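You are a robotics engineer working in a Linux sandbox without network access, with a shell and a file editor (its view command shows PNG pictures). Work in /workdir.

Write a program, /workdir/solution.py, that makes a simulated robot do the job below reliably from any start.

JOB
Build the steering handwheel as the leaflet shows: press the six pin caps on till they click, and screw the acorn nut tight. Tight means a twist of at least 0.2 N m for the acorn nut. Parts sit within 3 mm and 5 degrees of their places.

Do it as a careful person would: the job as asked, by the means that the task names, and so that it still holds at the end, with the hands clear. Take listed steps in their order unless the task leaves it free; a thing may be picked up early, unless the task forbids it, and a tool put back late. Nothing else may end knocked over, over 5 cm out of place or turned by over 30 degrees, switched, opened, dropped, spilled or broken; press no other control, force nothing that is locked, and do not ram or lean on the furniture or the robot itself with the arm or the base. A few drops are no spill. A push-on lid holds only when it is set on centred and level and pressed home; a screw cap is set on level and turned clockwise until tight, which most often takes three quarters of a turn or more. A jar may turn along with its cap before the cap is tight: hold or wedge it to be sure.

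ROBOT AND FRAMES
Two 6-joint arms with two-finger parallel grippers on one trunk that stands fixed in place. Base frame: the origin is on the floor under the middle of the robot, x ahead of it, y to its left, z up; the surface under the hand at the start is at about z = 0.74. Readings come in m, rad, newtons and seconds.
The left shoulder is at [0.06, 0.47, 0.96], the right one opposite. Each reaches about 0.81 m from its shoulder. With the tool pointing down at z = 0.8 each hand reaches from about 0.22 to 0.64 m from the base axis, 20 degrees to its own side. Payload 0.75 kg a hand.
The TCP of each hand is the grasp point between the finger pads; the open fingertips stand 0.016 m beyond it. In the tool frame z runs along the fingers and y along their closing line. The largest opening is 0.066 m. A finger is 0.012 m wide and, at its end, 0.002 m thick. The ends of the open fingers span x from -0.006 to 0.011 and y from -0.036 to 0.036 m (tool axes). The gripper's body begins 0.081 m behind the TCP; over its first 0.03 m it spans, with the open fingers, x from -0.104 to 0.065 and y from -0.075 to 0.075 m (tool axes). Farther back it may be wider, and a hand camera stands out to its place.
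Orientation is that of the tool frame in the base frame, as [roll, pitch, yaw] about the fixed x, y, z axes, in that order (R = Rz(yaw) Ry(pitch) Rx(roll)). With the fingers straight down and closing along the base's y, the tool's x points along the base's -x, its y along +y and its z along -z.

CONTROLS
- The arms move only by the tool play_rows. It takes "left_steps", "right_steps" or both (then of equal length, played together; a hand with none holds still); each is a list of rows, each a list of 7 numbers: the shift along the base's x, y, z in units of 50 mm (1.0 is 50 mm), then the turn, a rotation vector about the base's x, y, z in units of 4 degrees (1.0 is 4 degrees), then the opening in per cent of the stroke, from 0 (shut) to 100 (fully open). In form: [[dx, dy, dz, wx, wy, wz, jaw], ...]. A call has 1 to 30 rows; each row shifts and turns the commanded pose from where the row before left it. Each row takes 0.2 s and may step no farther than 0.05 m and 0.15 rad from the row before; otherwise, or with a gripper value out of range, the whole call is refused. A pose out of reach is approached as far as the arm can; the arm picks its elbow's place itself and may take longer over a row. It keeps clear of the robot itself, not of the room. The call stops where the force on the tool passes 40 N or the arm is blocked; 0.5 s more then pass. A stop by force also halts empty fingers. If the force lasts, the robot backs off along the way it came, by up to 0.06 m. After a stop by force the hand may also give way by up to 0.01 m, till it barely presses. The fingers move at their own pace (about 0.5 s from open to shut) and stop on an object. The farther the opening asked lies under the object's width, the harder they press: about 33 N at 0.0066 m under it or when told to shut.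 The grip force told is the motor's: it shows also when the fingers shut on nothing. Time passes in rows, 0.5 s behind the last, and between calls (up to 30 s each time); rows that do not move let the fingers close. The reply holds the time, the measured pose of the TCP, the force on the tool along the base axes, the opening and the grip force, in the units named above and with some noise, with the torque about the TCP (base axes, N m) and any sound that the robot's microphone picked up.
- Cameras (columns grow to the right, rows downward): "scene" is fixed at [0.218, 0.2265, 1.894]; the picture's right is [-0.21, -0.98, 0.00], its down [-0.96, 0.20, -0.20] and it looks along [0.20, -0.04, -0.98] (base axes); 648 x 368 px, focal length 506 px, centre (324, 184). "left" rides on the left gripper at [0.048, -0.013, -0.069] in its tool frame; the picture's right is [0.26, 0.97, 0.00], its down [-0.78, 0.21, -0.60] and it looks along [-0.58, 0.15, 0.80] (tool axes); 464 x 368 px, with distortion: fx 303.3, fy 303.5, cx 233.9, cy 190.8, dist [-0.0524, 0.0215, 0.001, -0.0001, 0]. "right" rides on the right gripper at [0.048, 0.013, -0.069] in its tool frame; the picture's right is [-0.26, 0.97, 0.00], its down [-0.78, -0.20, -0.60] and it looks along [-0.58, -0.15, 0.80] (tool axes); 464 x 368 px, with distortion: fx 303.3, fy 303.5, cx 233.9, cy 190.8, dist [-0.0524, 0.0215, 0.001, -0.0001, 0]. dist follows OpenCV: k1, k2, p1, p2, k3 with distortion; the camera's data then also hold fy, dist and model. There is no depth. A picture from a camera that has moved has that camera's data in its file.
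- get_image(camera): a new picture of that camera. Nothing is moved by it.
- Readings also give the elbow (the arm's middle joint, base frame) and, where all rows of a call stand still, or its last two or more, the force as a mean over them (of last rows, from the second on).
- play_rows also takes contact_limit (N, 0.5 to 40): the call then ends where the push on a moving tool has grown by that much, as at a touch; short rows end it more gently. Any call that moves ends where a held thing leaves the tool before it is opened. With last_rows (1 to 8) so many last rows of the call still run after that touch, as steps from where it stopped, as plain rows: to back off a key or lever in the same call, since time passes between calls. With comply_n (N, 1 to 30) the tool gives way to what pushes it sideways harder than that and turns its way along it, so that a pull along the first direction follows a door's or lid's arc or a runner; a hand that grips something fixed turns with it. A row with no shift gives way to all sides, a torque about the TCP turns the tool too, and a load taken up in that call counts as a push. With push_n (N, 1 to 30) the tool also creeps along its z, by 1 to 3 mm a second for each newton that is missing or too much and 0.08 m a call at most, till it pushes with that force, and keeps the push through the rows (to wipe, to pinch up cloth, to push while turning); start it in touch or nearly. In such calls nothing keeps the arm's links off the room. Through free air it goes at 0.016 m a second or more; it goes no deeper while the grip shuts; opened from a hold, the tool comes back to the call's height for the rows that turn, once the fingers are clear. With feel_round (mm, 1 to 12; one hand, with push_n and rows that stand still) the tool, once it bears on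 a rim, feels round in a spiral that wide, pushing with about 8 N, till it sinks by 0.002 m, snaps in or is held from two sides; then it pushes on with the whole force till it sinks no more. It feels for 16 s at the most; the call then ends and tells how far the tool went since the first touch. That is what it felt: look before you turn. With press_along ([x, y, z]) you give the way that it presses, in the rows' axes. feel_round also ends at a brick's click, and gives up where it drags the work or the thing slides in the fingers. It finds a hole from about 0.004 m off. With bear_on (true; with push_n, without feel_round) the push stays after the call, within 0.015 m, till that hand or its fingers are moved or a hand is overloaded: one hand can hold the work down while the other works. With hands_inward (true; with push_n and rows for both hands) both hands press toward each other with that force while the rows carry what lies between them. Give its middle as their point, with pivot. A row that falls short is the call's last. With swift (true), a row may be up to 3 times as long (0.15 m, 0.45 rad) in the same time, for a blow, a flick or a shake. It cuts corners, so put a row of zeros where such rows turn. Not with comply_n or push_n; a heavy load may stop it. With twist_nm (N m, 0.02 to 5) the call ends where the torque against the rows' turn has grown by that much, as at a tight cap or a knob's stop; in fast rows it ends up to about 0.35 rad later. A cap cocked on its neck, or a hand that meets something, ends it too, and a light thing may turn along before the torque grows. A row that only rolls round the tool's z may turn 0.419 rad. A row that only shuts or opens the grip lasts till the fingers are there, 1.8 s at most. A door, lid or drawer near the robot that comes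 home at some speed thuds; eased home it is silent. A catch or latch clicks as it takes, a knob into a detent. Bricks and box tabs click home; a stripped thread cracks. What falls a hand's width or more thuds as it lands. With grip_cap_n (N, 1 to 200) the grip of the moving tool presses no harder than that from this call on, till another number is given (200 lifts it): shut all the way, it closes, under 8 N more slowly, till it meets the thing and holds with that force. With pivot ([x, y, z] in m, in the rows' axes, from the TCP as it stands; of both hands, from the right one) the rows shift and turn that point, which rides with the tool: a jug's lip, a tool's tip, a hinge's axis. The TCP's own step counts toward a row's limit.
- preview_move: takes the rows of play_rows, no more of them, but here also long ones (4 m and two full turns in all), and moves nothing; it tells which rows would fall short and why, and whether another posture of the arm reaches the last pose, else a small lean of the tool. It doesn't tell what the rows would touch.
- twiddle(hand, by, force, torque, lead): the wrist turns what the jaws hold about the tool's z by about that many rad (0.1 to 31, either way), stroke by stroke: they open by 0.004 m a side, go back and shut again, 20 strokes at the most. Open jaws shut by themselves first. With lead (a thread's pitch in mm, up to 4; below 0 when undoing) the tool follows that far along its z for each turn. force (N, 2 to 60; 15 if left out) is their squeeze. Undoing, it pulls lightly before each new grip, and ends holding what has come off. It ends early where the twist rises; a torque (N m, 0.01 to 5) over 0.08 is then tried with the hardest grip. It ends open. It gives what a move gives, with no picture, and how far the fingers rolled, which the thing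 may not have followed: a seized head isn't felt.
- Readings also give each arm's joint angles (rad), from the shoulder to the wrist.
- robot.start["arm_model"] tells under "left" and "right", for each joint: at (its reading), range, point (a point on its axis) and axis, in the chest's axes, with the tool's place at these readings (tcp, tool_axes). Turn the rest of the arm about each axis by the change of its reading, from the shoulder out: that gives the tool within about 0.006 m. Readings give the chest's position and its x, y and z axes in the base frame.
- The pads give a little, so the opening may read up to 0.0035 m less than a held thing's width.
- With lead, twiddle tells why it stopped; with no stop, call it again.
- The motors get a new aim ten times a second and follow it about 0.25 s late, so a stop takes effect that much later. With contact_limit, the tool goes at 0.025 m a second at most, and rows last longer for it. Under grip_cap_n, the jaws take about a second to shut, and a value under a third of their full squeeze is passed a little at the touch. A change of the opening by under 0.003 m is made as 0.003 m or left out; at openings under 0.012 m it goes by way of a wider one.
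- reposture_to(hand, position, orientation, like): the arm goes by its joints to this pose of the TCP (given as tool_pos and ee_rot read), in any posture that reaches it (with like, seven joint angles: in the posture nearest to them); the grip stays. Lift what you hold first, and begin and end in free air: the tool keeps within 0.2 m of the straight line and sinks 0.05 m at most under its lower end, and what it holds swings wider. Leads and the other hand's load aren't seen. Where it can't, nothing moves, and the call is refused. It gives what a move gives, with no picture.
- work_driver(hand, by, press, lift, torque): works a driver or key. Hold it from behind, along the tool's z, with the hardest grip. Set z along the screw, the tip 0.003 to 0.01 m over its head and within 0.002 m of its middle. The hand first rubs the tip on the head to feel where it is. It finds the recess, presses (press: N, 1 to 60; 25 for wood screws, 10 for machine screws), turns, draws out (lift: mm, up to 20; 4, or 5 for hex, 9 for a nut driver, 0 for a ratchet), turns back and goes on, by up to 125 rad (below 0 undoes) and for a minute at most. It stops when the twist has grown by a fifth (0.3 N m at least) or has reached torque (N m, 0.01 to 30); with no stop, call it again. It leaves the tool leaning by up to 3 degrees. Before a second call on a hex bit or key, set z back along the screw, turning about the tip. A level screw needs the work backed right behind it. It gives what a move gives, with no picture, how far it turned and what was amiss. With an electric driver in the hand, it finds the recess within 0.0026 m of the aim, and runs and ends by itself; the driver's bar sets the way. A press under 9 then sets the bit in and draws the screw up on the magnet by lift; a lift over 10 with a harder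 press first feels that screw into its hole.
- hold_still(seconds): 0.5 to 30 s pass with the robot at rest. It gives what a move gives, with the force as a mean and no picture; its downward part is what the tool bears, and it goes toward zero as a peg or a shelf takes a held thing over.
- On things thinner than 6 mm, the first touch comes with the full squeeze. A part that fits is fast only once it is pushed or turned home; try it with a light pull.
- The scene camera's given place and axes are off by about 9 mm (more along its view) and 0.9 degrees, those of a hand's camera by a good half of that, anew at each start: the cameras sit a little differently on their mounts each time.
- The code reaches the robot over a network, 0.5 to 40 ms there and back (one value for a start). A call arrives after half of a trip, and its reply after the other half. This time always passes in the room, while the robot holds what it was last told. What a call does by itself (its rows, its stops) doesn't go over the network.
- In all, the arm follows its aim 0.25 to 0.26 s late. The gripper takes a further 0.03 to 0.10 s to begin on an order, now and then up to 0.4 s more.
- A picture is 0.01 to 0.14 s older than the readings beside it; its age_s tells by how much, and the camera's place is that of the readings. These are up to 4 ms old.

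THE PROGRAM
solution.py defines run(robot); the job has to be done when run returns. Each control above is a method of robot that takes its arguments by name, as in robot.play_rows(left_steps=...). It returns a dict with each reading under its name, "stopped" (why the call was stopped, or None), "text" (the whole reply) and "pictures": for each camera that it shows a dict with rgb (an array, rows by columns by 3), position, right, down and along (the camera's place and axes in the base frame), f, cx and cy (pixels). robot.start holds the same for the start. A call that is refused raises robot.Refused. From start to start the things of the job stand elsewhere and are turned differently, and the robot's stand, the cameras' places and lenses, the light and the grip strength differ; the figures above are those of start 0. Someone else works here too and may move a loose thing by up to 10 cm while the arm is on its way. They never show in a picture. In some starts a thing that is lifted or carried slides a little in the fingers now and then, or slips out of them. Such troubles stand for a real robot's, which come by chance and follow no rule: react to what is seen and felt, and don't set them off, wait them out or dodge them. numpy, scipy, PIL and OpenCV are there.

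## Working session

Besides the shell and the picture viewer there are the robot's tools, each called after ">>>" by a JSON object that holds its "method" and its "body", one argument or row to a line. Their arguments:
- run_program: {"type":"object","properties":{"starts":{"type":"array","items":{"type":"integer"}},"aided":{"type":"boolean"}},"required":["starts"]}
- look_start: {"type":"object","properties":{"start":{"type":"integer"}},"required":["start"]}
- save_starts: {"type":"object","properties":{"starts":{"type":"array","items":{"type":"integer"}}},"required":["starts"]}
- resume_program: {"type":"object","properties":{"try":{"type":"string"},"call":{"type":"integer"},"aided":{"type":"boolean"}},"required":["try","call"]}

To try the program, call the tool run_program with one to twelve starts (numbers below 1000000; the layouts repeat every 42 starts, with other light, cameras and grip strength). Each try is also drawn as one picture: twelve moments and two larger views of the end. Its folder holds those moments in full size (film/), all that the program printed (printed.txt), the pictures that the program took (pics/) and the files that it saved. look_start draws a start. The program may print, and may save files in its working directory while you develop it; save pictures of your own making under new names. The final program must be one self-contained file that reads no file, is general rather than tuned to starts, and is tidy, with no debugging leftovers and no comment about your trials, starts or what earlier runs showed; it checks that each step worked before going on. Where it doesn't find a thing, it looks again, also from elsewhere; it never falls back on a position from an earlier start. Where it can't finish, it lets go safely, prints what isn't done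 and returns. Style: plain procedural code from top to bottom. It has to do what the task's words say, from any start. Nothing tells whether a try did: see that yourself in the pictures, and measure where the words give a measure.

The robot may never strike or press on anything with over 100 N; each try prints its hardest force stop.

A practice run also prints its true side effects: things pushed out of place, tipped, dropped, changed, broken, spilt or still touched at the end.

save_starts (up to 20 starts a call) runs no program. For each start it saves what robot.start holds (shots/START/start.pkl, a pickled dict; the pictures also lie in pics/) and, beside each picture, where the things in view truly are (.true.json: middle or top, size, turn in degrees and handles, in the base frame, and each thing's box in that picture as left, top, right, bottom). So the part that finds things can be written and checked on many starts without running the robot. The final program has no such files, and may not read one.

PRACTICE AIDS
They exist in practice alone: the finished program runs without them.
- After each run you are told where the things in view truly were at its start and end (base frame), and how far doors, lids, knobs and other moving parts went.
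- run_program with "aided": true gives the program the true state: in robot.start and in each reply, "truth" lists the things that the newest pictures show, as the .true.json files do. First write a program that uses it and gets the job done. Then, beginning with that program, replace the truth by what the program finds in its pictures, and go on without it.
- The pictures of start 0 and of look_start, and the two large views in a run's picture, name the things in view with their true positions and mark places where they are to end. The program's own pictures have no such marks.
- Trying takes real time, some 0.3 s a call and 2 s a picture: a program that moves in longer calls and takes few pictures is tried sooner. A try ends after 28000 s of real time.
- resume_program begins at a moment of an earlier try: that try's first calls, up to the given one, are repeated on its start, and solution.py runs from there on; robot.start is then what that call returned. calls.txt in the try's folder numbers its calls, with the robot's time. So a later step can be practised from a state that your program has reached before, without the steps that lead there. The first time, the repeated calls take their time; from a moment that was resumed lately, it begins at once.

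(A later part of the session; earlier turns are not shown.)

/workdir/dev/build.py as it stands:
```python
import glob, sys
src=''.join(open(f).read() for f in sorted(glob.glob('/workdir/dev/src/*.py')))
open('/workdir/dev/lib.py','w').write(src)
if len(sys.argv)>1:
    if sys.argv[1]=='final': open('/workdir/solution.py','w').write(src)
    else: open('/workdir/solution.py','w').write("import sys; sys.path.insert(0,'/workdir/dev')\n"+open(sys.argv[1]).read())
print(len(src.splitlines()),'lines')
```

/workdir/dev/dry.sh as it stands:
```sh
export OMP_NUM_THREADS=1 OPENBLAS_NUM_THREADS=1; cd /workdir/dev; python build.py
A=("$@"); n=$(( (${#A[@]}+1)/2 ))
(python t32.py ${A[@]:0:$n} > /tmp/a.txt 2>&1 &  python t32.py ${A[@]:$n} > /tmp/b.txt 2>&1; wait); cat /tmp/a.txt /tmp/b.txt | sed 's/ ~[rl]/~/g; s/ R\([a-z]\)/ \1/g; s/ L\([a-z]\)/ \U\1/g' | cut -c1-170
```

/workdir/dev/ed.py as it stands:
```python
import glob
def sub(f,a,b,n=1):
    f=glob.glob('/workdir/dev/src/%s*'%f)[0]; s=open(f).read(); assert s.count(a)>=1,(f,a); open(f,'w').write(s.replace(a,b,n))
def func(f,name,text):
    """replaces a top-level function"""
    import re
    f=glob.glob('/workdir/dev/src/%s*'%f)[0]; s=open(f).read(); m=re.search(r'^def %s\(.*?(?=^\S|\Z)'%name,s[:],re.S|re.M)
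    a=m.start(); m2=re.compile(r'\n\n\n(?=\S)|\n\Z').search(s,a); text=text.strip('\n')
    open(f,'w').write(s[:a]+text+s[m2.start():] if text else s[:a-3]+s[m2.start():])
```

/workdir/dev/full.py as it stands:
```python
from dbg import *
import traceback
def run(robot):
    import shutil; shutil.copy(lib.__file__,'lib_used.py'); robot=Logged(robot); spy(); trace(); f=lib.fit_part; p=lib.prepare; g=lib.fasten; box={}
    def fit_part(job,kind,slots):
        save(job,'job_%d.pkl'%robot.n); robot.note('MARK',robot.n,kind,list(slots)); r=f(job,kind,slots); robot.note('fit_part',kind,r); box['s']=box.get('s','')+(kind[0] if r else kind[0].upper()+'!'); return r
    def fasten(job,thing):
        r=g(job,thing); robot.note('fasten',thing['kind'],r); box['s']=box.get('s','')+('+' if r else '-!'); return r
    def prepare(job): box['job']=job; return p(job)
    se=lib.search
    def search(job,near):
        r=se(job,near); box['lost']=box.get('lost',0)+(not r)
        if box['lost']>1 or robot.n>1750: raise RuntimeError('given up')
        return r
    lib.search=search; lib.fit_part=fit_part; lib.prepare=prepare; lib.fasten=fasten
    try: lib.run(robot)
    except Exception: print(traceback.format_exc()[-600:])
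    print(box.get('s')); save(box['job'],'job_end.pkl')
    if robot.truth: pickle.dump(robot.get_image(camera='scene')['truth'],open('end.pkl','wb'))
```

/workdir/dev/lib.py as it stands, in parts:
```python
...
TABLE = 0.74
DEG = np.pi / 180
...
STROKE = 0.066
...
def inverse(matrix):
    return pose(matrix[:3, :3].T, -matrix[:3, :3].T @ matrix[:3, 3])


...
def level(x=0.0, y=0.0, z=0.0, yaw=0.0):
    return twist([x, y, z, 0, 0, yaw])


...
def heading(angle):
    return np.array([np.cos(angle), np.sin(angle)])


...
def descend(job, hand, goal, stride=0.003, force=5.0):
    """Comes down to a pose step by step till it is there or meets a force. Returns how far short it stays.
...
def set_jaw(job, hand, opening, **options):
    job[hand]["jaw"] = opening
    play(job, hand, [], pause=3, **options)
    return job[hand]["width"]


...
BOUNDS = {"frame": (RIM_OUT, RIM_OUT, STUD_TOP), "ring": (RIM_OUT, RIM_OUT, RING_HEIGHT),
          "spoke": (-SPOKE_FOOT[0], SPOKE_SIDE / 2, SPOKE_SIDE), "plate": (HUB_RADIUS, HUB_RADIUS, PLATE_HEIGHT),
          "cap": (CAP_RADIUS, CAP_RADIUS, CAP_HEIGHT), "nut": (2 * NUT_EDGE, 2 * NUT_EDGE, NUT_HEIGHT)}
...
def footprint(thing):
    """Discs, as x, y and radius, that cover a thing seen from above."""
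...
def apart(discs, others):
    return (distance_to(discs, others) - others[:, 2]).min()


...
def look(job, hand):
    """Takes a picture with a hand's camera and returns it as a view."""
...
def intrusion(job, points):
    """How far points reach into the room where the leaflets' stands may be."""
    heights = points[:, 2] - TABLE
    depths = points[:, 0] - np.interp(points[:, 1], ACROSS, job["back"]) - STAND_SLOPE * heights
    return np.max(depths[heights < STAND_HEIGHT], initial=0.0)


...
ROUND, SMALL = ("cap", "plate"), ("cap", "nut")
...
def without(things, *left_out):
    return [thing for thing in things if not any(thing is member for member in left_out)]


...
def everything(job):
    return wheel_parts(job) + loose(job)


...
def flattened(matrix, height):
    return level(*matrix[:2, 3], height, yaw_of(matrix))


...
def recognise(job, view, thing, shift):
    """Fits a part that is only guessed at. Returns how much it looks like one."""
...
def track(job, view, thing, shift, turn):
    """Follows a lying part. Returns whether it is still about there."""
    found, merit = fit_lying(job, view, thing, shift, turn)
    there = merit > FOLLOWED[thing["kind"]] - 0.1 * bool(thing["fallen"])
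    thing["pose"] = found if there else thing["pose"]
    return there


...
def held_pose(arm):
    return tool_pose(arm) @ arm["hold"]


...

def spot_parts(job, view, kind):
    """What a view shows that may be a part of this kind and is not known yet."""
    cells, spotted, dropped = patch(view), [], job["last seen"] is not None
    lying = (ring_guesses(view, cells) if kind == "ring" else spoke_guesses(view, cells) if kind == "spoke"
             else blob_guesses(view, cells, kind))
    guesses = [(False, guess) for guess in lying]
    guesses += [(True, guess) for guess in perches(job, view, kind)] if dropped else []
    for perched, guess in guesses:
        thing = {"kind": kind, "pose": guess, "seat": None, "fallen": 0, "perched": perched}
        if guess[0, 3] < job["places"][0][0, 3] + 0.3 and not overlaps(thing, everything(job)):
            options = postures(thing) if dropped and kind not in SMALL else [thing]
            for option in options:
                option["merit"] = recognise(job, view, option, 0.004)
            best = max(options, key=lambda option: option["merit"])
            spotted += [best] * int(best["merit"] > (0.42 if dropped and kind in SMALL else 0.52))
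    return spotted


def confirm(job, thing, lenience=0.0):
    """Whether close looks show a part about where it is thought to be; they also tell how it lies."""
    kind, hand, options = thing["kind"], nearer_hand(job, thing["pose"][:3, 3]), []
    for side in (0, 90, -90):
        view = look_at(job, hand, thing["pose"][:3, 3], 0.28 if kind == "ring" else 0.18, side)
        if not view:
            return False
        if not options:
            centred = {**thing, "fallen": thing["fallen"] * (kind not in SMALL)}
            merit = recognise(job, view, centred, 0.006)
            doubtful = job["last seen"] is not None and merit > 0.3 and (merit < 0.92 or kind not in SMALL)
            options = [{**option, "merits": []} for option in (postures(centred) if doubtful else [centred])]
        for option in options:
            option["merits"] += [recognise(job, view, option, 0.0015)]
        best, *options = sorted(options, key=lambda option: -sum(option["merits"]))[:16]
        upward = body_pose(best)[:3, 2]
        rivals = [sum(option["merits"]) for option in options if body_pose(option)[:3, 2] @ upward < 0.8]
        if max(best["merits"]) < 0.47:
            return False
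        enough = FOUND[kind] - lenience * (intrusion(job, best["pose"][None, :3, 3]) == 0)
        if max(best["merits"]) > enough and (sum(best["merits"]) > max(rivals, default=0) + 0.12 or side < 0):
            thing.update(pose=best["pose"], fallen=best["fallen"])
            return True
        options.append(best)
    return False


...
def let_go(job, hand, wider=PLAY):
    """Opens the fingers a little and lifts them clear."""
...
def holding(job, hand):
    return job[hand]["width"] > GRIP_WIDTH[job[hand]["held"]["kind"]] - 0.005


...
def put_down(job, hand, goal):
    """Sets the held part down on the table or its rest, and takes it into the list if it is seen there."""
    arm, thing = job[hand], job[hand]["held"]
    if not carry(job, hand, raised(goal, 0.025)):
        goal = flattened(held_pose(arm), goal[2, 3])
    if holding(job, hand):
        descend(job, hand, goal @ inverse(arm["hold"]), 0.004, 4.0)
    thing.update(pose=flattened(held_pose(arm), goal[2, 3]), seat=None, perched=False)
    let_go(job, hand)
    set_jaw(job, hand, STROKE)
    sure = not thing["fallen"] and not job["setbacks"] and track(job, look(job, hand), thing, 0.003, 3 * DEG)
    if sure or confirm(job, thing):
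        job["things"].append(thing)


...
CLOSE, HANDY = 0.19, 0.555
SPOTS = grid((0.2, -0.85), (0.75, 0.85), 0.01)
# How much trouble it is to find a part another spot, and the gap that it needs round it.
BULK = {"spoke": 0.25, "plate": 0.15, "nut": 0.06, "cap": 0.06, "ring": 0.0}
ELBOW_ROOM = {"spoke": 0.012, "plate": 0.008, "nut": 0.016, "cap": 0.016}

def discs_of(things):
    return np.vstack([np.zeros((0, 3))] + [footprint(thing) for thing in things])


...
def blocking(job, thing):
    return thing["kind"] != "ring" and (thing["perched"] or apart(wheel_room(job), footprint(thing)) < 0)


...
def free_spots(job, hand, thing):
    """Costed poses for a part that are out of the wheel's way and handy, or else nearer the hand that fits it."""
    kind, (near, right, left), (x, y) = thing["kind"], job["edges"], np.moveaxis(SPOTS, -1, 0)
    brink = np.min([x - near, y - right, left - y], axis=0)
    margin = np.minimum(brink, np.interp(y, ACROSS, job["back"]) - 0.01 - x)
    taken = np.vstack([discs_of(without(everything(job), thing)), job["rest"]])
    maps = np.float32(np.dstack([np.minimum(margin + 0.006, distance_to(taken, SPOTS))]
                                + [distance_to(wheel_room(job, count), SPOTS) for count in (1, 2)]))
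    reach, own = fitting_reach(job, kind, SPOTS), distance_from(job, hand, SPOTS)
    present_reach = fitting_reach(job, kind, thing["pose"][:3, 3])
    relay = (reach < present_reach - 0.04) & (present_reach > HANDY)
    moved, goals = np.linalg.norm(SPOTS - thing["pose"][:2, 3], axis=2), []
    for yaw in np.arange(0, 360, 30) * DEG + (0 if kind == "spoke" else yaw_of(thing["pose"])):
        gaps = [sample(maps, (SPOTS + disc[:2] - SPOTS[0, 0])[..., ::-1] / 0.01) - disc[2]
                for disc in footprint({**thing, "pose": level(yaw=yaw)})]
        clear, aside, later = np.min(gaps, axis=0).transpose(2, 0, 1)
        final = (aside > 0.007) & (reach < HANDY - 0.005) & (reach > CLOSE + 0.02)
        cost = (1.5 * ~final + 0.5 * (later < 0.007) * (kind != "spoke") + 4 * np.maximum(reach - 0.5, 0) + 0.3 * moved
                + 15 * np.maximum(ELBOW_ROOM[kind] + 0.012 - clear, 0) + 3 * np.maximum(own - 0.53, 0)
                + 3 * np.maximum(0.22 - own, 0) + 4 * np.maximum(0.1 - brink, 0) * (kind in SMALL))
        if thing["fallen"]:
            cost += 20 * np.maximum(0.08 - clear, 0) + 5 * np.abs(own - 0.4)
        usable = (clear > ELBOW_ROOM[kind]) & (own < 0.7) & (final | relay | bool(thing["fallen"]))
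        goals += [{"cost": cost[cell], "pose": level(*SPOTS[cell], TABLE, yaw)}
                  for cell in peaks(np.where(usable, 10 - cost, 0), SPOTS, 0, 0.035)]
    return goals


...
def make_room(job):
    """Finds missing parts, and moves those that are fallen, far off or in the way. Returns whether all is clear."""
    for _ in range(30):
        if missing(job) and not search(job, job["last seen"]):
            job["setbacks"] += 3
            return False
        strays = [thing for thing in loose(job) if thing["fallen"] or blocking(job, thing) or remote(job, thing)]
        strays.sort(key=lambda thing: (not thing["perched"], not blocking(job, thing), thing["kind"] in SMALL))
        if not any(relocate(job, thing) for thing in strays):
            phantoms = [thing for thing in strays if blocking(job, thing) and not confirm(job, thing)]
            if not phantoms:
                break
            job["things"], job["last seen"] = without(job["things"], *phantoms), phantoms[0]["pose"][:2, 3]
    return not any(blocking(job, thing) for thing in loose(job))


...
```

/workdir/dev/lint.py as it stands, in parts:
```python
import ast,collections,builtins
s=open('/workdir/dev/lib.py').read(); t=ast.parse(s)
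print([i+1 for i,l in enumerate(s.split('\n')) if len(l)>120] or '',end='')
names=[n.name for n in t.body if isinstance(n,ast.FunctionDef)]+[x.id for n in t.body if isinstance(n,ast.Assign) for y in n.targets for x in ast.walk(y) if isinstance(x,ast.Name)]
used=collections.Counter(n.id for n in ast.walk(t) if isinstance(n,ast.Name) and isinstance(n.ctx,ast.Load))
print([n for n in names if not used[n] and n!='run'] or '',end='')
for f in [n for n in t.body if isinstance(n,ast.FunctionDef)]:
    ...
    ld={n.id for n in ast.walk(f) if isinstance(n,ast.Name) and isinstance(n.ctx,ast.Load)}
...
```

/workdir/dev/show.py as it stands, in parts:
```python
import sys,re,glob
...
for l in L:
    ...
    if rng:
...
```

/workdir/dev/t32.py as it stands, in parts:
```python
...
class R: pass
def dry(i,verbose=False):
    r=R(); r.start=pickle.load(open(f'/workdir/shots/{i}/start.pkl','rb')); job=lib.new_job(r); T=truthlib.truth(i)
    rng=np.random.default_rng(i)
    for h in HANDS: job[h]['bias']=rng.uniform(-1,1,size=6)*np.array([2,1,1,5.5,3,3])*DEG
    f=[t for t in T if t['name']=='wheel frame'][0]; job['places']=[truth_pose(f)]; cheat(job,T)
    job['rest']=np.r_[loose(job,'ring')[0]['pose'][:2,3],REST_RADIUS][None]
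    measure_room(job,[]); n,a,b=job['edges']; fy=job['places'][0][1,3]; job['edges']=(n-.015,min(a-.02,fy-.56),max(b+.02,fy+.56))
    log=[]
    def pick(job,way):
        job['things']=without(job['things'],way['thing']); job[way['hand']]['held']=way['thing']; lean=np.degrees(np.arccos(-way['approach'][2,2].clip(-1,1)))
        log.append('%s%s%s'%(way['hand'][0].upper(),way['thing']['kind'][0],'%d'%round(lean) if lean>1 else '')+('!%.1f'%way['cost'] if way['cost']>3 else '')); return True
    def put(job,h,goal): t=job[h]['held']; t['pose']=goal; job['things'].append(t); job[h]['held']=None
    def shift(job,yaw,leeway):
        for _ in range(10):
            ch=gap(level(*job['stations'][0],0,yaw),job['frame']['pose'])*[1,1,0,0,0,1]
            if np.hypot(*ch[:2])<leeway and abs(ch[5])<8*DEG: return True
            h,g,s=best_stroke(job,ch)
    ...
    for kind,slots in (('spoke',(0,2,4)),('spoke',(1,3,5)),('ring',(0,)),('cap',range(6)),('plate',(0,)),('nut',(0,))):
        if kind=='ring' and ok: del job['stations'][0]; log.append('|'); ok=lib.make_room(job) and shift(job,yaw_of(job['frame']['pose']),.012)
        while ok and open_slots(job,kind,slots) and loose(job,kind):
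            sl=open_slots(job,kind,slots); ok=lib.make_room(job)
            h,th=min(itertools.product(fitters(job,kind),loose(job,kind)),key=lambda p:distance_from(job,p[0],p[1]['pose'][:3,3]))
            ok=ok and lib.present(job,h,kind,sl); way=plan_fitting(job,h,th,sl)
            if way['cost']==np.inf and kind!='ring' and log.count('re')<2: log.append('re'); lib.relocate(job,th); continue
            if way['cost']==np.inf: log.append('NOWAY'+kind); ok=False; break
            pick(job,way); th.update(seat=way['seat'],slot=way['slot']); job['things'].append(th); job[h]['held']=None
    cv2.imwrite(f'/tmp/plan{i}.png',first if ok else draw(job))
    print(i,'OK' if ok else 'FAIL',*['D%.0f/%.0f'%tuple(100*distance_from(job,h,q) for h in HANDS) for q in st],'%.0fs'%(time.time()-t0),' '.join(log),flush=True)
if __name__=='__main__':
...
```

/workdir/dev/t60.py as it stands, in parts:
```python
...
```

View /tmp/m.png

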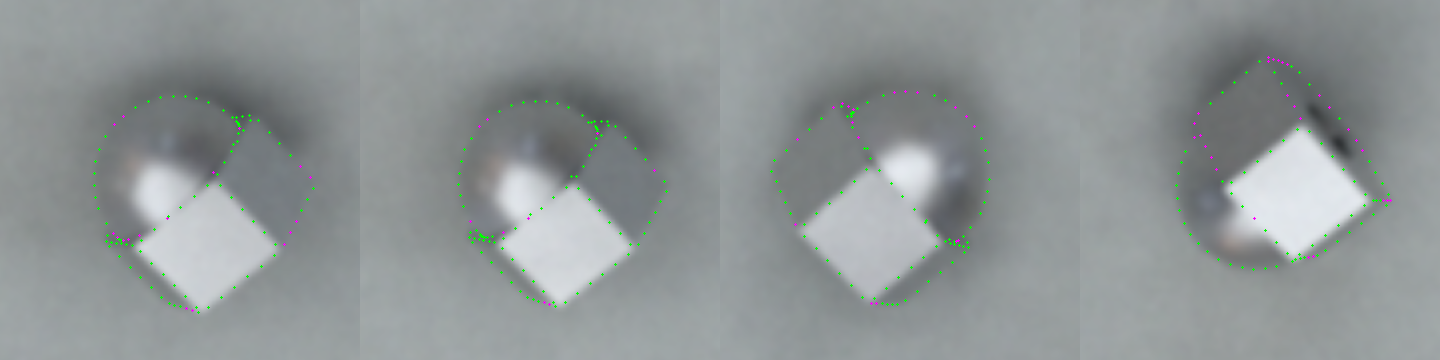

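```bash
cd /workdir/dev; cat > /tmp/e.py <<'EOF'
from ed import *
sub('60','''            option["merits"] += [recognise(job, view, option, 0.0015)]''','''            option["merits"] += [recognise(job, view, option, 0.004 if kind == "nut" else 0.0015)]''')
sub('60','''def spot_parts(job, view, kind):''','''def before_leaflets(job, point):
    """Whether a point is on the open table, where a part cannot be one of the leaflet's drawings."""
    if job["last seen"] is None:
        return point[0] < job["places"][0][0, 3] + 0.3
    return intrusion(job, point[None]) < 0.1 or np.linalg.norm(point[:2] - job["last seen"]) < 0.13


def spot_parts(job, view, kind):''')
sub('60','''if guess[0, 3] < job["places"][0][0, 3] + 0.3 and not''','''if before_leaflets(job, guess[:3, 3]) and not''')
sub('70','''    if holding(job, hand):
        descend(job, hand, goal @ inverse(arm["hold"]), 0.004, 4.0)
    thing.update(pose=flattened(held_pose(arm), goal[2, 3]), seat=None, perched=False)
    let_go(job, hand)
    set_jaw(job, hand, STROKE)
    sure = not thing["fallen"] and not job["setbacks"] and track(job, look(job, hand), thing, 0.003, 3 * DEG)
    if sure or confirm(job, thing):''','''    if holding(job, hand):
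        descend(job, hand, goal @ inverse(arm["hold"]), 0.004, 4.0)
    smoothly = holding(job, hand) and not thing["fallen"] and not job["setbacks"]
    thing.update(pose=flattened(held_pose(arm), goal[2, 3]), seat=None, perched=False)
    let_go(job, hand)
    set_jaw(job, hand, STROKE)
    if (smoothly and track(job, look(job, hand), thing, 0.003, 3 * DEG)) or confirm(job, thing):''')
sub('75','''    """Costed poses for a part that are out of the wheel's way and handy, or else nearer the hand that fits it."""''','''    """Costed poses for a part: out of the wheel's way and handy, or else on the way there, or merely out of the way."""''')
sub('75','''    relay = (reach < present_reach - 0.04) & (present_reach > HANDY)
''','''    nearer, in_the_way = (reach < present_reach - 0.04) & (present_reach > HANDY), blocking(job, thing)
''')
sub('75','''        final = (aside > 0.007) & (reach < HANDY - 0.005) & (reach > CLOSE + 0.02)
        cost = (1.5 * ~final + 0.5 * (later < 0.007) * (kind != "spoke") + 4 * np.maximum(reach - 0.5, 0) + 0.3 * moved
                + 15 * np.maximum(ELBOW_ROOM[kind] + 0.012 - clear, 0) + 3 * np.maximum(own - 0.53, 0)
                + 3 * np.maximum(0.22 - own, 0) + 4 * np.maximum(0.1 - brink, 0) * (kind in SMALL))
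        if thing["fallen"]:
            cost += 20 * np.maximum(0.08 - clear, 0) + 5 * np.abs(own - 0.4)
        usable = (clear > ELBOW_ROOM[kind]) & (own < 0.7) & (final | relay | bool(thing["fallen"]))
''','''        free, parked = clear > ELBOW_ROOM[kind], aside > 0.007
        final = free & parked & (reach < HANDY - 0.005) & (reach > CLOSE + 0.02)
        onward = final | (nearer & final.any()) | bool(thing["fallen"])
        cost = (1.5 * ~final + 1.5 * ~onward + 0.5 * (later < 0.007) * (kind != "spoke") + 0.3 * moved
                + 4 * np.maximum(reach - 0.5, 0) + 3 * np.maximum(own - 0.53, 0) + 3 * np.maximum(0.22 - own, 0)
                + 15 * np.maximum(ELBOW_ROOM[kind] + 0.012 - clear, 0)
                + 4 * np.maximum(0.1 - brink, 0) * (kind in SMALL))
        if thing["fallen"]:
            cost += 20 * np.maximum(0.08 - clear, 0) + 5 * np.abs(own - 0.4)
        usable = free & (own < 0.7) & (onward | (parked & in_the_way))
''')
sub('75','''        strays.sort(key=lambda thing: (not thing["perched"], not blocking(job, thing), thing["kind"] in SMALL))''','''        strays.sort(key=lambda thing: (not thing["perched"], not blocking(job, thing), -BOUNDS[thing["kind"]][1]
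                                       * (thing["kind"] not in SMALL)))''')
EOF
python /tmp/e.py 2>&1 || (cp /tmp/e.py e_.py; python e_.py; rm e_.py); python build.py; python lint.py; sed -n 46,85p src/50_colour.py
```

```text
Traceback (most recent call last):
  File "/tmp/e.py", line 1, in <module>
    from ed import *
ModuleNotFoundError: No module named 'ed'
2150 lines
    radius = CELL * np.hypot(*np.mgrid[-size:size + 1, -size:size + 1])
    return ((radius >= inner) & (radius <= outer)).astype(np.float32)


def mean_over(plane, shown, stencil, least=0.5):
    """The mean under a stencil at each cell; NaN where too little of it is shown."""
    cover = cv2.filter2D(shown, -1, stencil, borderType=cv2.BORDER_CONSTANT)
    total = cv2.filter2D(plane * shown, -1, stencil, borderType=cv2.BORDER_CONSTANT)
    return np.where(cover > least * stencil.sum(), total / np.maximum(cover, 1e-6), np.nan)


def peaks(score, cells, least, spacing):
    """The indices, best first, at which a score peaks above least."""
    score, found = np.nan_to_num(score, nan=-1.0), []
    while score.max() > least and len(found) < 8:
        found.append(np.unravel_index(score.argmax(), score.shape))
        score[np.linalg.norm(cells - cells[found[-1]], axis=2) < spacing] = -1
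    return found


def rim_score(planes, shown):
    """How much each cell looks like the middle of a wooden rim."""
    coloured = planes[..., 0]
    return (mean_over(coloured, shown, band(RIM_IN + 0.005, RIM_OUT - 0.005), 0.35)
            - mean_over(coloured, shown, band(RIM_OUT + 0.006, RIM_OUT + 0.02), 0.25) / 2
            - mean_over(coloured, shown, band(0.05, RIM_IN - 0.008), 0.35) / 2)


def spot_frame(view):
    """The rough pose of the wheel frame, by its rim, brass hub and ribs; None if not in view."""
    cells = patch(view)
    planes, shown = from_above(view, cells, 0.018)
    hub = mean_over(planes[..., 1], shown, band(0, HUB_RADIUS - 0.005))
    found = peaks(rim_score(planes, shown) + np.minimum(hub, 0.6), cells, 0.8, 1.0)
    if not found:
        return None
    planes, shown = from_above(view, cells, RIB_TOP)
    offsets = cells - cells[found[0]]
    ribs = (planes[..., 0] + planes[..., 1]) * shown * (np.abs(np.linalg.norm(offsets, axis=2) - 0.066) < 0.014)
    return level(*cells[found[0]], TABLE, np.angle(np.sum(ribs * np.exp(6j * bearing(offsets.T).T))) / 6)
```

```bash
cd /workdir/dev; cat > e_.py <<'EOF'
from ed import *
sub('75','''        strays.sort(key=lambda thing: (not thing["perched"], not blocking(job, thing), -BOUNDS[thing["kind"]][1]
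                                       * (thing["kind"] not in SMALL)))''','''        strays.sort(key=lambda thing: (not thing["perched"], not blocking(job, thing), TURN.index(thing["kind"])))''')
sub('75','''ELBOW_ROOM = {''','''TURN = ("ring", "plate", "spoke", "cap", "nut")
ELBOW_ROOM = {''')
sub('75','''# How much trouble it is to find a part another spot, and the gap that it needs round it.''','''# How much trouble it is to find a part another spot, its turn in that, and the gap that it needs round it.''')
s=open('t32.py').read()
s=s.replace("    rng=np.random.default_rng(i)\n","    rng=np.random.default_rng(seed); when=rng.integers(0,3) if seed>=42 else -1; cnt=[0]\n").replace("def dry(i,verbose=False):\n","def dry(seed,verbose=False):\n    i=seed%42\n")
s=s.replace("    def pick(job,way):\n","""    def pick(job,way):
        cnt[0]+=1; th=way['thing']
        if cnt[0]==when+1 and th['kind']!='ring':
            for _ in range(200):
                P=level(*rng.uniform(.05,.1)*heading(rng.uniform(0,7)))@th['pose']; d=footprint({**th,'pose':P}); n_,r_,l_=job['edges']
                if apart(discs_of(without(everything(job),th)),d)>.01 and d[:,0].min()>n_+.02 and d[:,1].min()>r_+.02 and d[:,1].max()<l_-.02 and intrusion(job,np.c_[d[:,:2],d[:,0]*0+TABLE])<.03:
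                    th['pose']=P; job['things']=without(job['things'],th)+[th]; log.append('MOVED'+th['kind'][0]); return False
""")
s=s.replace("            pick(job,way); th.update(","            if not pick(job,way): continue\n            th.update(")
s=s.replace("min(a-.02,fy-.56),max(b+.02,fy+.56)","min(a-.02,fy-.56),max(b+.02,fy+.56)").replace("print(i,'OK'","print(seed,'OK'").replace("plan{i}","plan{seed}")
open('t32.py','w').write(s)
EOF
python e_.py; python build.py; python lint.py; (time bash dry.sh $(seq 42 83)) > /tmp/dry1.txt 2>&1; cat /tmp/dry1.txt | cut -c1-150
```

```text
2150 lines
2150 lines
42 OK D49/63 D62/50 12s MOVEDp p s20 C C |~ s N44!3.9~ s~ s s~ s s10~ s | n~ R C C~ C C~ C C38 C p n
43 OK D66/48 D63/50 13s p MOVEDc C n10 |~ s~ s s s~ s s10 | C~ R C~ C C~ C C~ C p n
44 OK D63/49 D62/50 9s p C MOVEDn N n |~ s~ s s s~ s10 s10 | C R C~ C C~ C C p n
45 OK D67/54 D68/54 16s p c MOVEDc C10 n48 C44 |~ s s~ s s10 s s20~ s s20 s | R15 C~ C10 c~ C10~ C10~ C10 p n
46 OK D65/54 D65/54 12s p MOVEDc C n C44 |~ s s~ s s~ s s10 s | R C~ C~ C~ C~ C~ C p n
47 OK D61/52 D61/51 11s MOVEDp p C C N n10 |~ s~ s s s~ s s10 | R C C~ C C~ C C p n
48 OK D72/45 D62/53 11s MOVEDp p n |~ s s s s s s14 s | C C C~ R C C~ C C~ C C30 C p n
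49 OK D68/49 D66/50 13s MOVEDp p c c n10 |~ s s~ s s s s10~ s |~ R C~ C~ C~ C~ c c p n
50 OK D58/57 D62/53 14s p C MOVEDc c C n |~ s~ s~ s s s10~ s s10~ s |~ R C C~ C C c~ C p n
51 OK D60/58 D65/54 16s p MOVEDc C C C N10 n |~ s~~ s s s~15~ s s20 s |~ R C~ C~ C~ C~ C~ C p n
52 OK D63/55 D64/54 10s p c MOVEDn N n |~ s s~ s s~ s s10 s | R C~ C C c~ C C10 C p n
53 OK D71/41 D67/45 14s p s MOVEDc n |~ s s~ s s s~ s10 | C10 C~ R C10~ C10~ C~ C10~ C10~ C p n
54 OK D79/37 D70/43 17s MOVEDp p s c |~ n44 s s~ s s s10~ s10 | c~ R30 C10~ C10~ C10~ C10 c c p n
55 OK D58/53 D62/50 14s p c MOVEDc C N n |~ s~ s~15~ s s~ s~15~ s10 |~ R C C~ C C c C38~ C p n
56 OK D76/43 D65/52 12s p MOVEDs s n |~ s s s10 s s s10 s | C20~ R C~ C~ C~ C~ C~ C p n
57 OK D59/52 D61/49 11s MOVEDp p C c N n |~ s~ s s s~ s s10 |~ R C C~ C C~15 C c p n
58 OK D72/40 D65/46 15s p MOVEDs s s c s N10 |~ s s~ s s s~ s10 | C C C10 n10~ R C~ C~ C10~ C c~ C p n
59 OK D64/53 D64/53 12s p C MOVEDc C C n |~ s s~ s s s s10~ s | R C~ C~ C~ C~ C p n
60 OK D68/43 D66/45 13s MOVEDp p c C10 n |~ c44 s s~ s s s~ s10 | C~ R C c~ C c~ C p n
61 OK D61/51 D61/49 9s p MOVEDc C10 n |~ s~ s s s~ s s10 |~ R C C~ C10 C~15 C C p n
62 OK D68/43 D62/49 13s p MOVEDc C n10 |~ c44 s s~ s s s~ s10 | C~ R C~ C C c~~ C C38 C p n
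63 OK D59/52 D62/50 15s p MOVEDc C C N n10 |~ s~ s~15~ s s~ s~15~ s10 |~ R C C~ C C~ C C p n
64 OK D60/57 D62/54 17s p MOVEDc C c C N n |~ s~~ s s s~15~ s s10 s |~ R C c~ C C~ C~ C p n
65 OK D63/50 D62/50 13s MOVEDp p C C N n |~ s~ s s s~ s s10 |~ R C~ C C~ C C~ C p n
66 OK D64/53 D64/54 12s p C MOVEDc C n |~ s s~ s s s s20~ s | R C~ C C~ C C~ C p n
67 OK D57/54 D61/49 16s s C MOVEDc c C N n |~ s~ s~15~ s s~ s10~15~ s10 | p~ R C C~ C c C10~ C p n
68 OK D69/49 D66/52 14s p MOVEDc C C44 n44 |~ s s~ s s s s10~ s | C~ R C~ C~ C~ C~ C C30~ C p n
69 OK D58/53 D62/50 13s MOVEDp p C10 C c n44 |~15 s~ s~15~ s s~ s s10~15~ s |~ R C C~ C C c~ C p n
70 OK D60/55 D62/53 13s p MOVEDc C c C n |~ s s~ s s~ s s10~ s |~ R C C~ C C~ C c p n
71 OK D64/48 D64/48 11s p C MOVEDc C c n |~ s~ s s s~ s10 s | R C~ C c C~~ C p n
72 OK D75/39 D69/44 19s p c MOVEDn n30 |~ s s~ s s s~ s10 | C C20~ R15 C10~ C10~ C10~ C10 c~ C10 p n
73 OK D70/43 D62/50 13s p s MOVEDc C n |~ s s~ s s s~ s | C C C~ R C C~ C C~ C p n
74 OK D66/52 D64/54 11s MOVEDp p c n30 |~ s s~ s s s s10~ s |~ R C~ C C~ C C~ c p n
75 OK D54/56 D61/49 12s p MOVEDc C C n |~ s~ s~15~ s s~ s~15~ s10 |~ R C C~ C C~ C C p n
76 OK D57/57 D62/52 13s s MOVEDc C C n20 |~ s~ s~ s s~ s s20~ s | p~ R C C~ C C~ C C p n
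77 OK D60/50 D61/49 12s MOVEDp p s C C C N n |~~ s~15~ s s s~ s s10 | R C C~ C10 C~15 C C10 C p n
78 OK D70/50 D65/54 13s p c MOVEDn n20 |~ s s~ s s s s10~ s | C~ R C~ C~ C c~ C C20~ C p n
79 OK D60/57 D64/54 16s MOVEDp p C C C c N10 n |~ s~~ s s s~15~ s s20 s |~ R C~ C C c~15~ C C p n
80 OK D60/51 D61/49 11s p C MOVEDc c n |~ s~ s s s~ s s10 |~ R C c C~ C C C20~ C p n
81 OK D69/56 D70/54 13s MOVEDp p s10 n20 |~15 s s~ s s~ s s20 s |~ R30 C10~ C10~ C10~ C10~ C10 C30~ C10 p n
82 OK D60/56 D62/54 12s p C MOVEDc C n |~ s~ s s s~ s s10~ s |~ R C C~ C C~ C C p n
83 OK D68/54 D65/52 14s C C30 MOVEDc c C N n44 |~ s s~ s s~ s s10 s | C~ R C~ C~ C~ C~ C~ c p n

real	4m43.515s
user	9m4.128s
sys	0m2.265s
```

```bash
cd /workdir/dev; python t60.py 041:84; for s in 62 73 76 77 78 79 80 81 82 83; do echo "== $s"; python show.py 041:$s | cut -c1-135 | head -24; done
```

```text
041:84 edges [ 0.27 -0.46  0.71] stations [[0.37, 0.05], [0.37, -0.06]] frame [0.48 0.12]
   nut [0.69 0.16] block False remote True 0 [96, 96]
   plate [ 0.41 -0.09] block True remote False 0 [96, 0]
== 62
== 73
91 confirm cap False q0.93 e [-6 7 0] yaw -0
852 1000s l press_home>push p[348 56 804] F[-1 0 6] w5.1 STOP the force on the tool passed its limit at 
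1008 tighten False
1046 tighten False
== 76
382 510s r thread_on>carry>travel p[373 -200 845] F[-1 -2 0] w0.0 STOP the held thing left the tool; the commande
382 thread_on False
386 fit_part spoke False
406 548s r relocate>put_down>carry>travel p[404 -243 844] F[1 0 -1] w0.0 STOP the held thing left the tool; the commande
1120 tighten False
1158 tighten False
== 77
98 confirm cap False q0.94 e [-140 -107 0] yaw -0
100 confirm cap False q0.94 e [-201 -150 0] yaw -0
102 confirm cap False q0.94 e [-323 -152 0] yaw -0
146 confirm cap False q0.89 e [-140 -100 0] yaw -0
822 press_home False
822 fasten cap False
1175 tighten False
== 78
367 track_wheel False #393 q0.48 n163 d[-13. -10.7 0 0 0 -1.9] e [15 -30 0] yaw -14
369 shift_wheel False
369 fit_part spoke False
1166 tighten False
1242 tighten False
== 79
120 195s r pick p[362 -160 787] F[-1 0 -2] w0.0 STOP the held thing left the tool; the commande
942 track_wheel False #666 q0.33 n83 d[0 -0.1 0.1 0 0 1. ] e [-4 24 0] yaw 13
1201 tighten False
== 80
91 confirm cap False q0.82 e [7 3 0] yaw -0
1027 tighten False
1078 tighten False
== 81
637 thread_on False
651 fit_part spoke False
== 82
700 track cap False #464 q0.00 n0 d[0 0 0 0 0 0.] e [11 77 0] yaw 0
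702 fit_part cap False
== 83
201 268s l descend p[369 169 784] F[0 0 1] w0.0 STOP the held thing left the tool; the commande
```

```bash
cd /workdir/dev; python show.py 041:81 575 655 q | cut -c1-135 | head -70; echo; python show.py 041:79 925 950 q | cut -c1-135; echo; python show.py 041:77 795 850 | cut -c1-135 | head -60
```

```text
 descend [0.4 -0.3 0.8 0.2] F1
 track_held True #542 q0.93 n125 d[0 0 -0.1 -0.1 0 0.1] e [-4 -5 -1] yaw -0 tilt 1
 track_wheel True #543 q0.89 n318 d[0.1 -0.1 0.3 0 0 0 ] e [-4 -5 0] yaw -1
 descend [-0.2 -1. -1.2 0.1] F1
 descend [-0.4 -1.1 0.3 0 ] F1
 descend [1. 0.6 4. 0.2] F14
 track_held True #544 q0.93 n127 d[0 0 0 -0.1 -0.2 -0.2] e [-4 -4 -1] yaw 0
 track_wheel True #545 q0.84 n350 d[1. -0.5 -0.2 0 0.1 0 ] e [-4 -5 0] yaw -1
 descend [-0.7 -0.2 -0.9 0.2] F-1
 track_held True #546 q0.95 n126 d[0 0 0 0 0 -0.] e [-4 -4 -1] yaw -1 tilt 2
 track_wheel True #547 q0.89 n344 d[0 0 -0.1 0 0 0 ] e [-4 -5 0] yaw -1
 descend [-0.5 -0.2 -0.5 0.1] F0
 descend [0.3 0.1 4.6 0.1] F4
 track_held True #548 q0.94 n125 d[0 0 0 0 0 0.] e [-4 -5 -1] yaw -0 tilt 1
 track_wheel True #549 q0.89 n341 d[0 0 0.1 0 0 0 ] e [-4 -5 0] yaw -1
 descend [1.1 0.3 0.6 0.2] F1
 track_held True #550 q0.92 n122 d[0 0 0 0 0 0.] e [-4 -5 -1] yaw -1 tilt 1
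 track_wheel True #551 q0.86 n308 d[0 0.1 0.1 0 0 -0.1] e [-4 -5 0] yaw -1
 descend [0.1 -1.1 0.4 0.1] F0
 descend [-0.7 -0.3 -0.2 -0.1] F2
 descend [2.3 0.9 4.4 0 ] F18
 track_held True #552 q0.95 n127 d[0.1 0 -0.3 0 -1.9 -0.3] e [-4 -5 -1] yaw -0 tilt 3
 track_wheel True #553 q0.85 n342 d[1.5 -0.7 -0.2 0 0.1 0.3] e [-4 -5 0] yaw -0
 descend [0 -0.4 0.8 0.1] F1
 track_held True #554 q0.95 n132 d[0 0 0 0.1 -0.1 -0.1] e [-4 -5 -1] yaw -0 tilt 1
 track_wheel True #555 q0.88 n344 d[0 -0.1 0.1 0 0 0.1] e [-4 -5 0] yaw -0
 descend [-0.3 1. 0.3 0 ] F0
 descend [0.2 0.2 3.9 0 ] F9
 thread_on False
 descend [1.2 -0.7 2.4 -0.5] F5
 track spoke True #556 q0.98 n176 d[-0.5 0 1.2 0 -0.1 -0.2] e [-6 -5 0] yaw -0
 find_wheel True
 fit_part spoke False
 MARK 651 spoke [3, 5]
 make_room True
 shift_wheel True
 track spoke True #564 q0.99 n176 d[0 -0.1 1. 0 0 0 ] e [-6 -5 0] yaw -0

 track_wheel True #661 q0.83 n1125 d[-0.2 0.1 0 0 -0.1 0 ] e [6 -1 -1] yaw -0
 seat_error cap [-0.3 0 1.9 0.1 -0.4 0 ] #662 q0.94 n75 d[-0.3 0 1.9 0.1 -0.4 0 ]
 on_seat True
 press_home True
 fasten cap True
 MARK 925 cap [0, 1, 5]
 make_room True
 best_stroke right share 1.00 of [6. -5. 0 0 0 -120.]
 track_wheel True #663 q0.86 n243 d[-0.3 0.8 -0.5 -0.1 0 0.1] e [5 -2 0] yaw -0
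 track_wheel True #664 q0.87 n181 d[-0.4 -1.5 0.1 -0.1 0 0 ] e [6 -2 0] yaw -0
 descend [0 -0.5 0 -0.1] F0
 close_on True
 track_wheel False #666 q0.33 n83 d[0 -0.1 0.1 0 0 1. ] e [-4 24 0] yaw 13
 find_wheel True
 best_stroke right share 1.00 of [11. -26. 0 0 0 -14.]
 track_wheel True #674 q0.82 n293 d[-0.5 -0.3 -0.6 0.1 0 -0.2] e [5 -1 0] yaw -1
 track_wheel True #675 q0.85 n225 d[0.2 0 -0.2 0 0 0 ] e [6 -1 0] yaw -1

795 1030s l thread_on>carry>travel p[404 42 824] F[-3 3 0] w14.8
796 1030s l thread_on>carry>travel p[406 35 829] F[-4 4 -1] w14.8
 track_held True #696 q1.00 n40 d[-0.4 0 -1.9 0 0.1 0 ] e [3 -1 -2] yaw -0
 track_wheel True #697 q0.89 n300 d[0.4 1.3 0.1 0.1 0 -0.1] e [3 -1 0] yaw -1
798 1032s l thread_on p[404 32 822] F[1 0 1] w14.8
799 1032s l descend p[403 34 814] F[0 -1 1] w14.8
800 1033s l descend p[402 34 813] F[1 -2 1] w14.8
801 1034s l descend p[403 34 812] F[0 0 1] w14.8
 descend [0.3 -0.5 0.7 0.2] F1
 track_held True #698 q0.98 n40 d[0.1 -0.1 -0.3 0 0 0 ] e [3 -2 -2] yaw 0 tilt 1
 track_wheel True #699 q0.90 n267 d[-0.1 -0.3 -0.1 0 0 0 ] e [3 -1 0] yaw -1
803 1035s l descend p[403 33 806] F[1 0 1] w14.8
804 1036s l descend p[402 34 803] F[-1 0 1] w14.8
805 1036s l descend p[402 34 801] F[0 0 2] w14.8
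 descend [-0.6 -0.4 0.2 0.2] F2
806 1037s l descend p[403 35 797] F[0 0 1] w14.8
807 1038s l descend p[403 35 795] F[0 -1 0] w14.8
 descend [0.2 0.1 0.6 0.3] F0
808 1039s l descend p[402 35 792] F[1 -1 1] w14.8
 descend [-0.1 0.1 0.4 0.3] F1
 thread_on True
809 1040s l let_go>set_jaw p[402 35 792] F[0 -1 0] w24.8
810 1042s l let_go p[401 36 852] F[0 0 -1] w24.8
 fit_part cap True
811 1043s l press_home>travel p[405 34 848] F[-2 2 0] w66.0
 track_wheel True #700 q0.81 n399 d[0.1 0.1 -0.2 0 -0.1 0 ] e [3 -1 0] yaw -1
 seat_error cap [-0.3 -0.3 3. 0.6 0 0 ] #701 q0.96 n77 d[-0.3 -0.3 3. 0.6 0 0 ]
 on_seat True
813 1045s l press_home>travel p[406 32 831] F[0 -2 1] w5.0
814 1045s l descend p[405 34 819] F[1 -1 0] w5.0
815 1046s l descend p[405 34 813] F[0 -1 1] w5.0
816 1047s l descend p[404 34 810] F[1 0 0] w5.0
817 1048s l descend p[404 35 806] F[-2 2 3] w4.8
 descend [-0.6 1.2 -0.5 0.2] F3
818 1049s l press_home>push p[404 34 805] F[0 1 17] w5.6
819 1050s l press_home>push p[404 34 805] F[-1 1 28] w5.6
820 1052s l press_home>push p[404 34 805] F[0 0 33] w5.6
821 1053s l press_home p[405 33 814] F[0 0 -1] w5.0
822 1054s l press_home p[405 33 851] F[0 0 -1] w5.0
 press_home False
 fasten cap False
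823 1056s l press_home>travel p[404 31 849] F[3 -2 0] w66.0
 track_wheel True #702 q0.78 n594 d[0.2 -0.3 -0.1 -0.1 0 -0.1] e [3 -2 0] yaw -0
 seat_error cap [0.1 -0.1 2.4 -0.6 0.1 0 ] #703 q0.91 n73 d[0.1 -0.1 2.4 -0.6 0.1 0 ]
 on_seat True
825 1058s l press_home>travel p[402 31 826] F[1 0 0] w4.0
826 1059s l descend p[402 31 818] F[0 -1 1] w4.0
827 1059s l descend p[402 30 812] F[1 -1 1] w4.0
828 1060s l descend p[400 33 806] F[0 -1 1] w4.0
 descend [-2. 1.3 -0.4 -0.1] F1
829 1062s l press_home>push p[401 33 806] F[0 0 14] w4.2
830 1063s l press_home>push p[401 33 805] F[3 -4 18] w4.4 HEARD snap
831 1064s l press_home p[399 34 812] F[1 0 -3] w4.0
832 1065s l press_home p[402 34 854] F[0 0 -1] w4.0
833 1067s l on_seat>set_jaw p[402 33 856] F[2 -4 -1] w66.0
 track_wheel True #704 q0.82 n642 d[0 0 0 -0.1 0 0.1] e [3 -2 0] yaw -1
 seat_error cap [-0.2 -0.2 0.9 -0.8 0.4 0 ] #705 q0.94 n75 d[-0.2 -0.2 0.9 -0.8 0.4 0 ]
 on_seat True
 press_home True
 fasten cap True
```

```bash
cd /workdir/dev; python build.py full.py; python lint.py; cp -r src old/src_042; df -h /workdir | tail -1
```

```text
2150 lines
/dev/vda        252G   22G   60G  27% /
```

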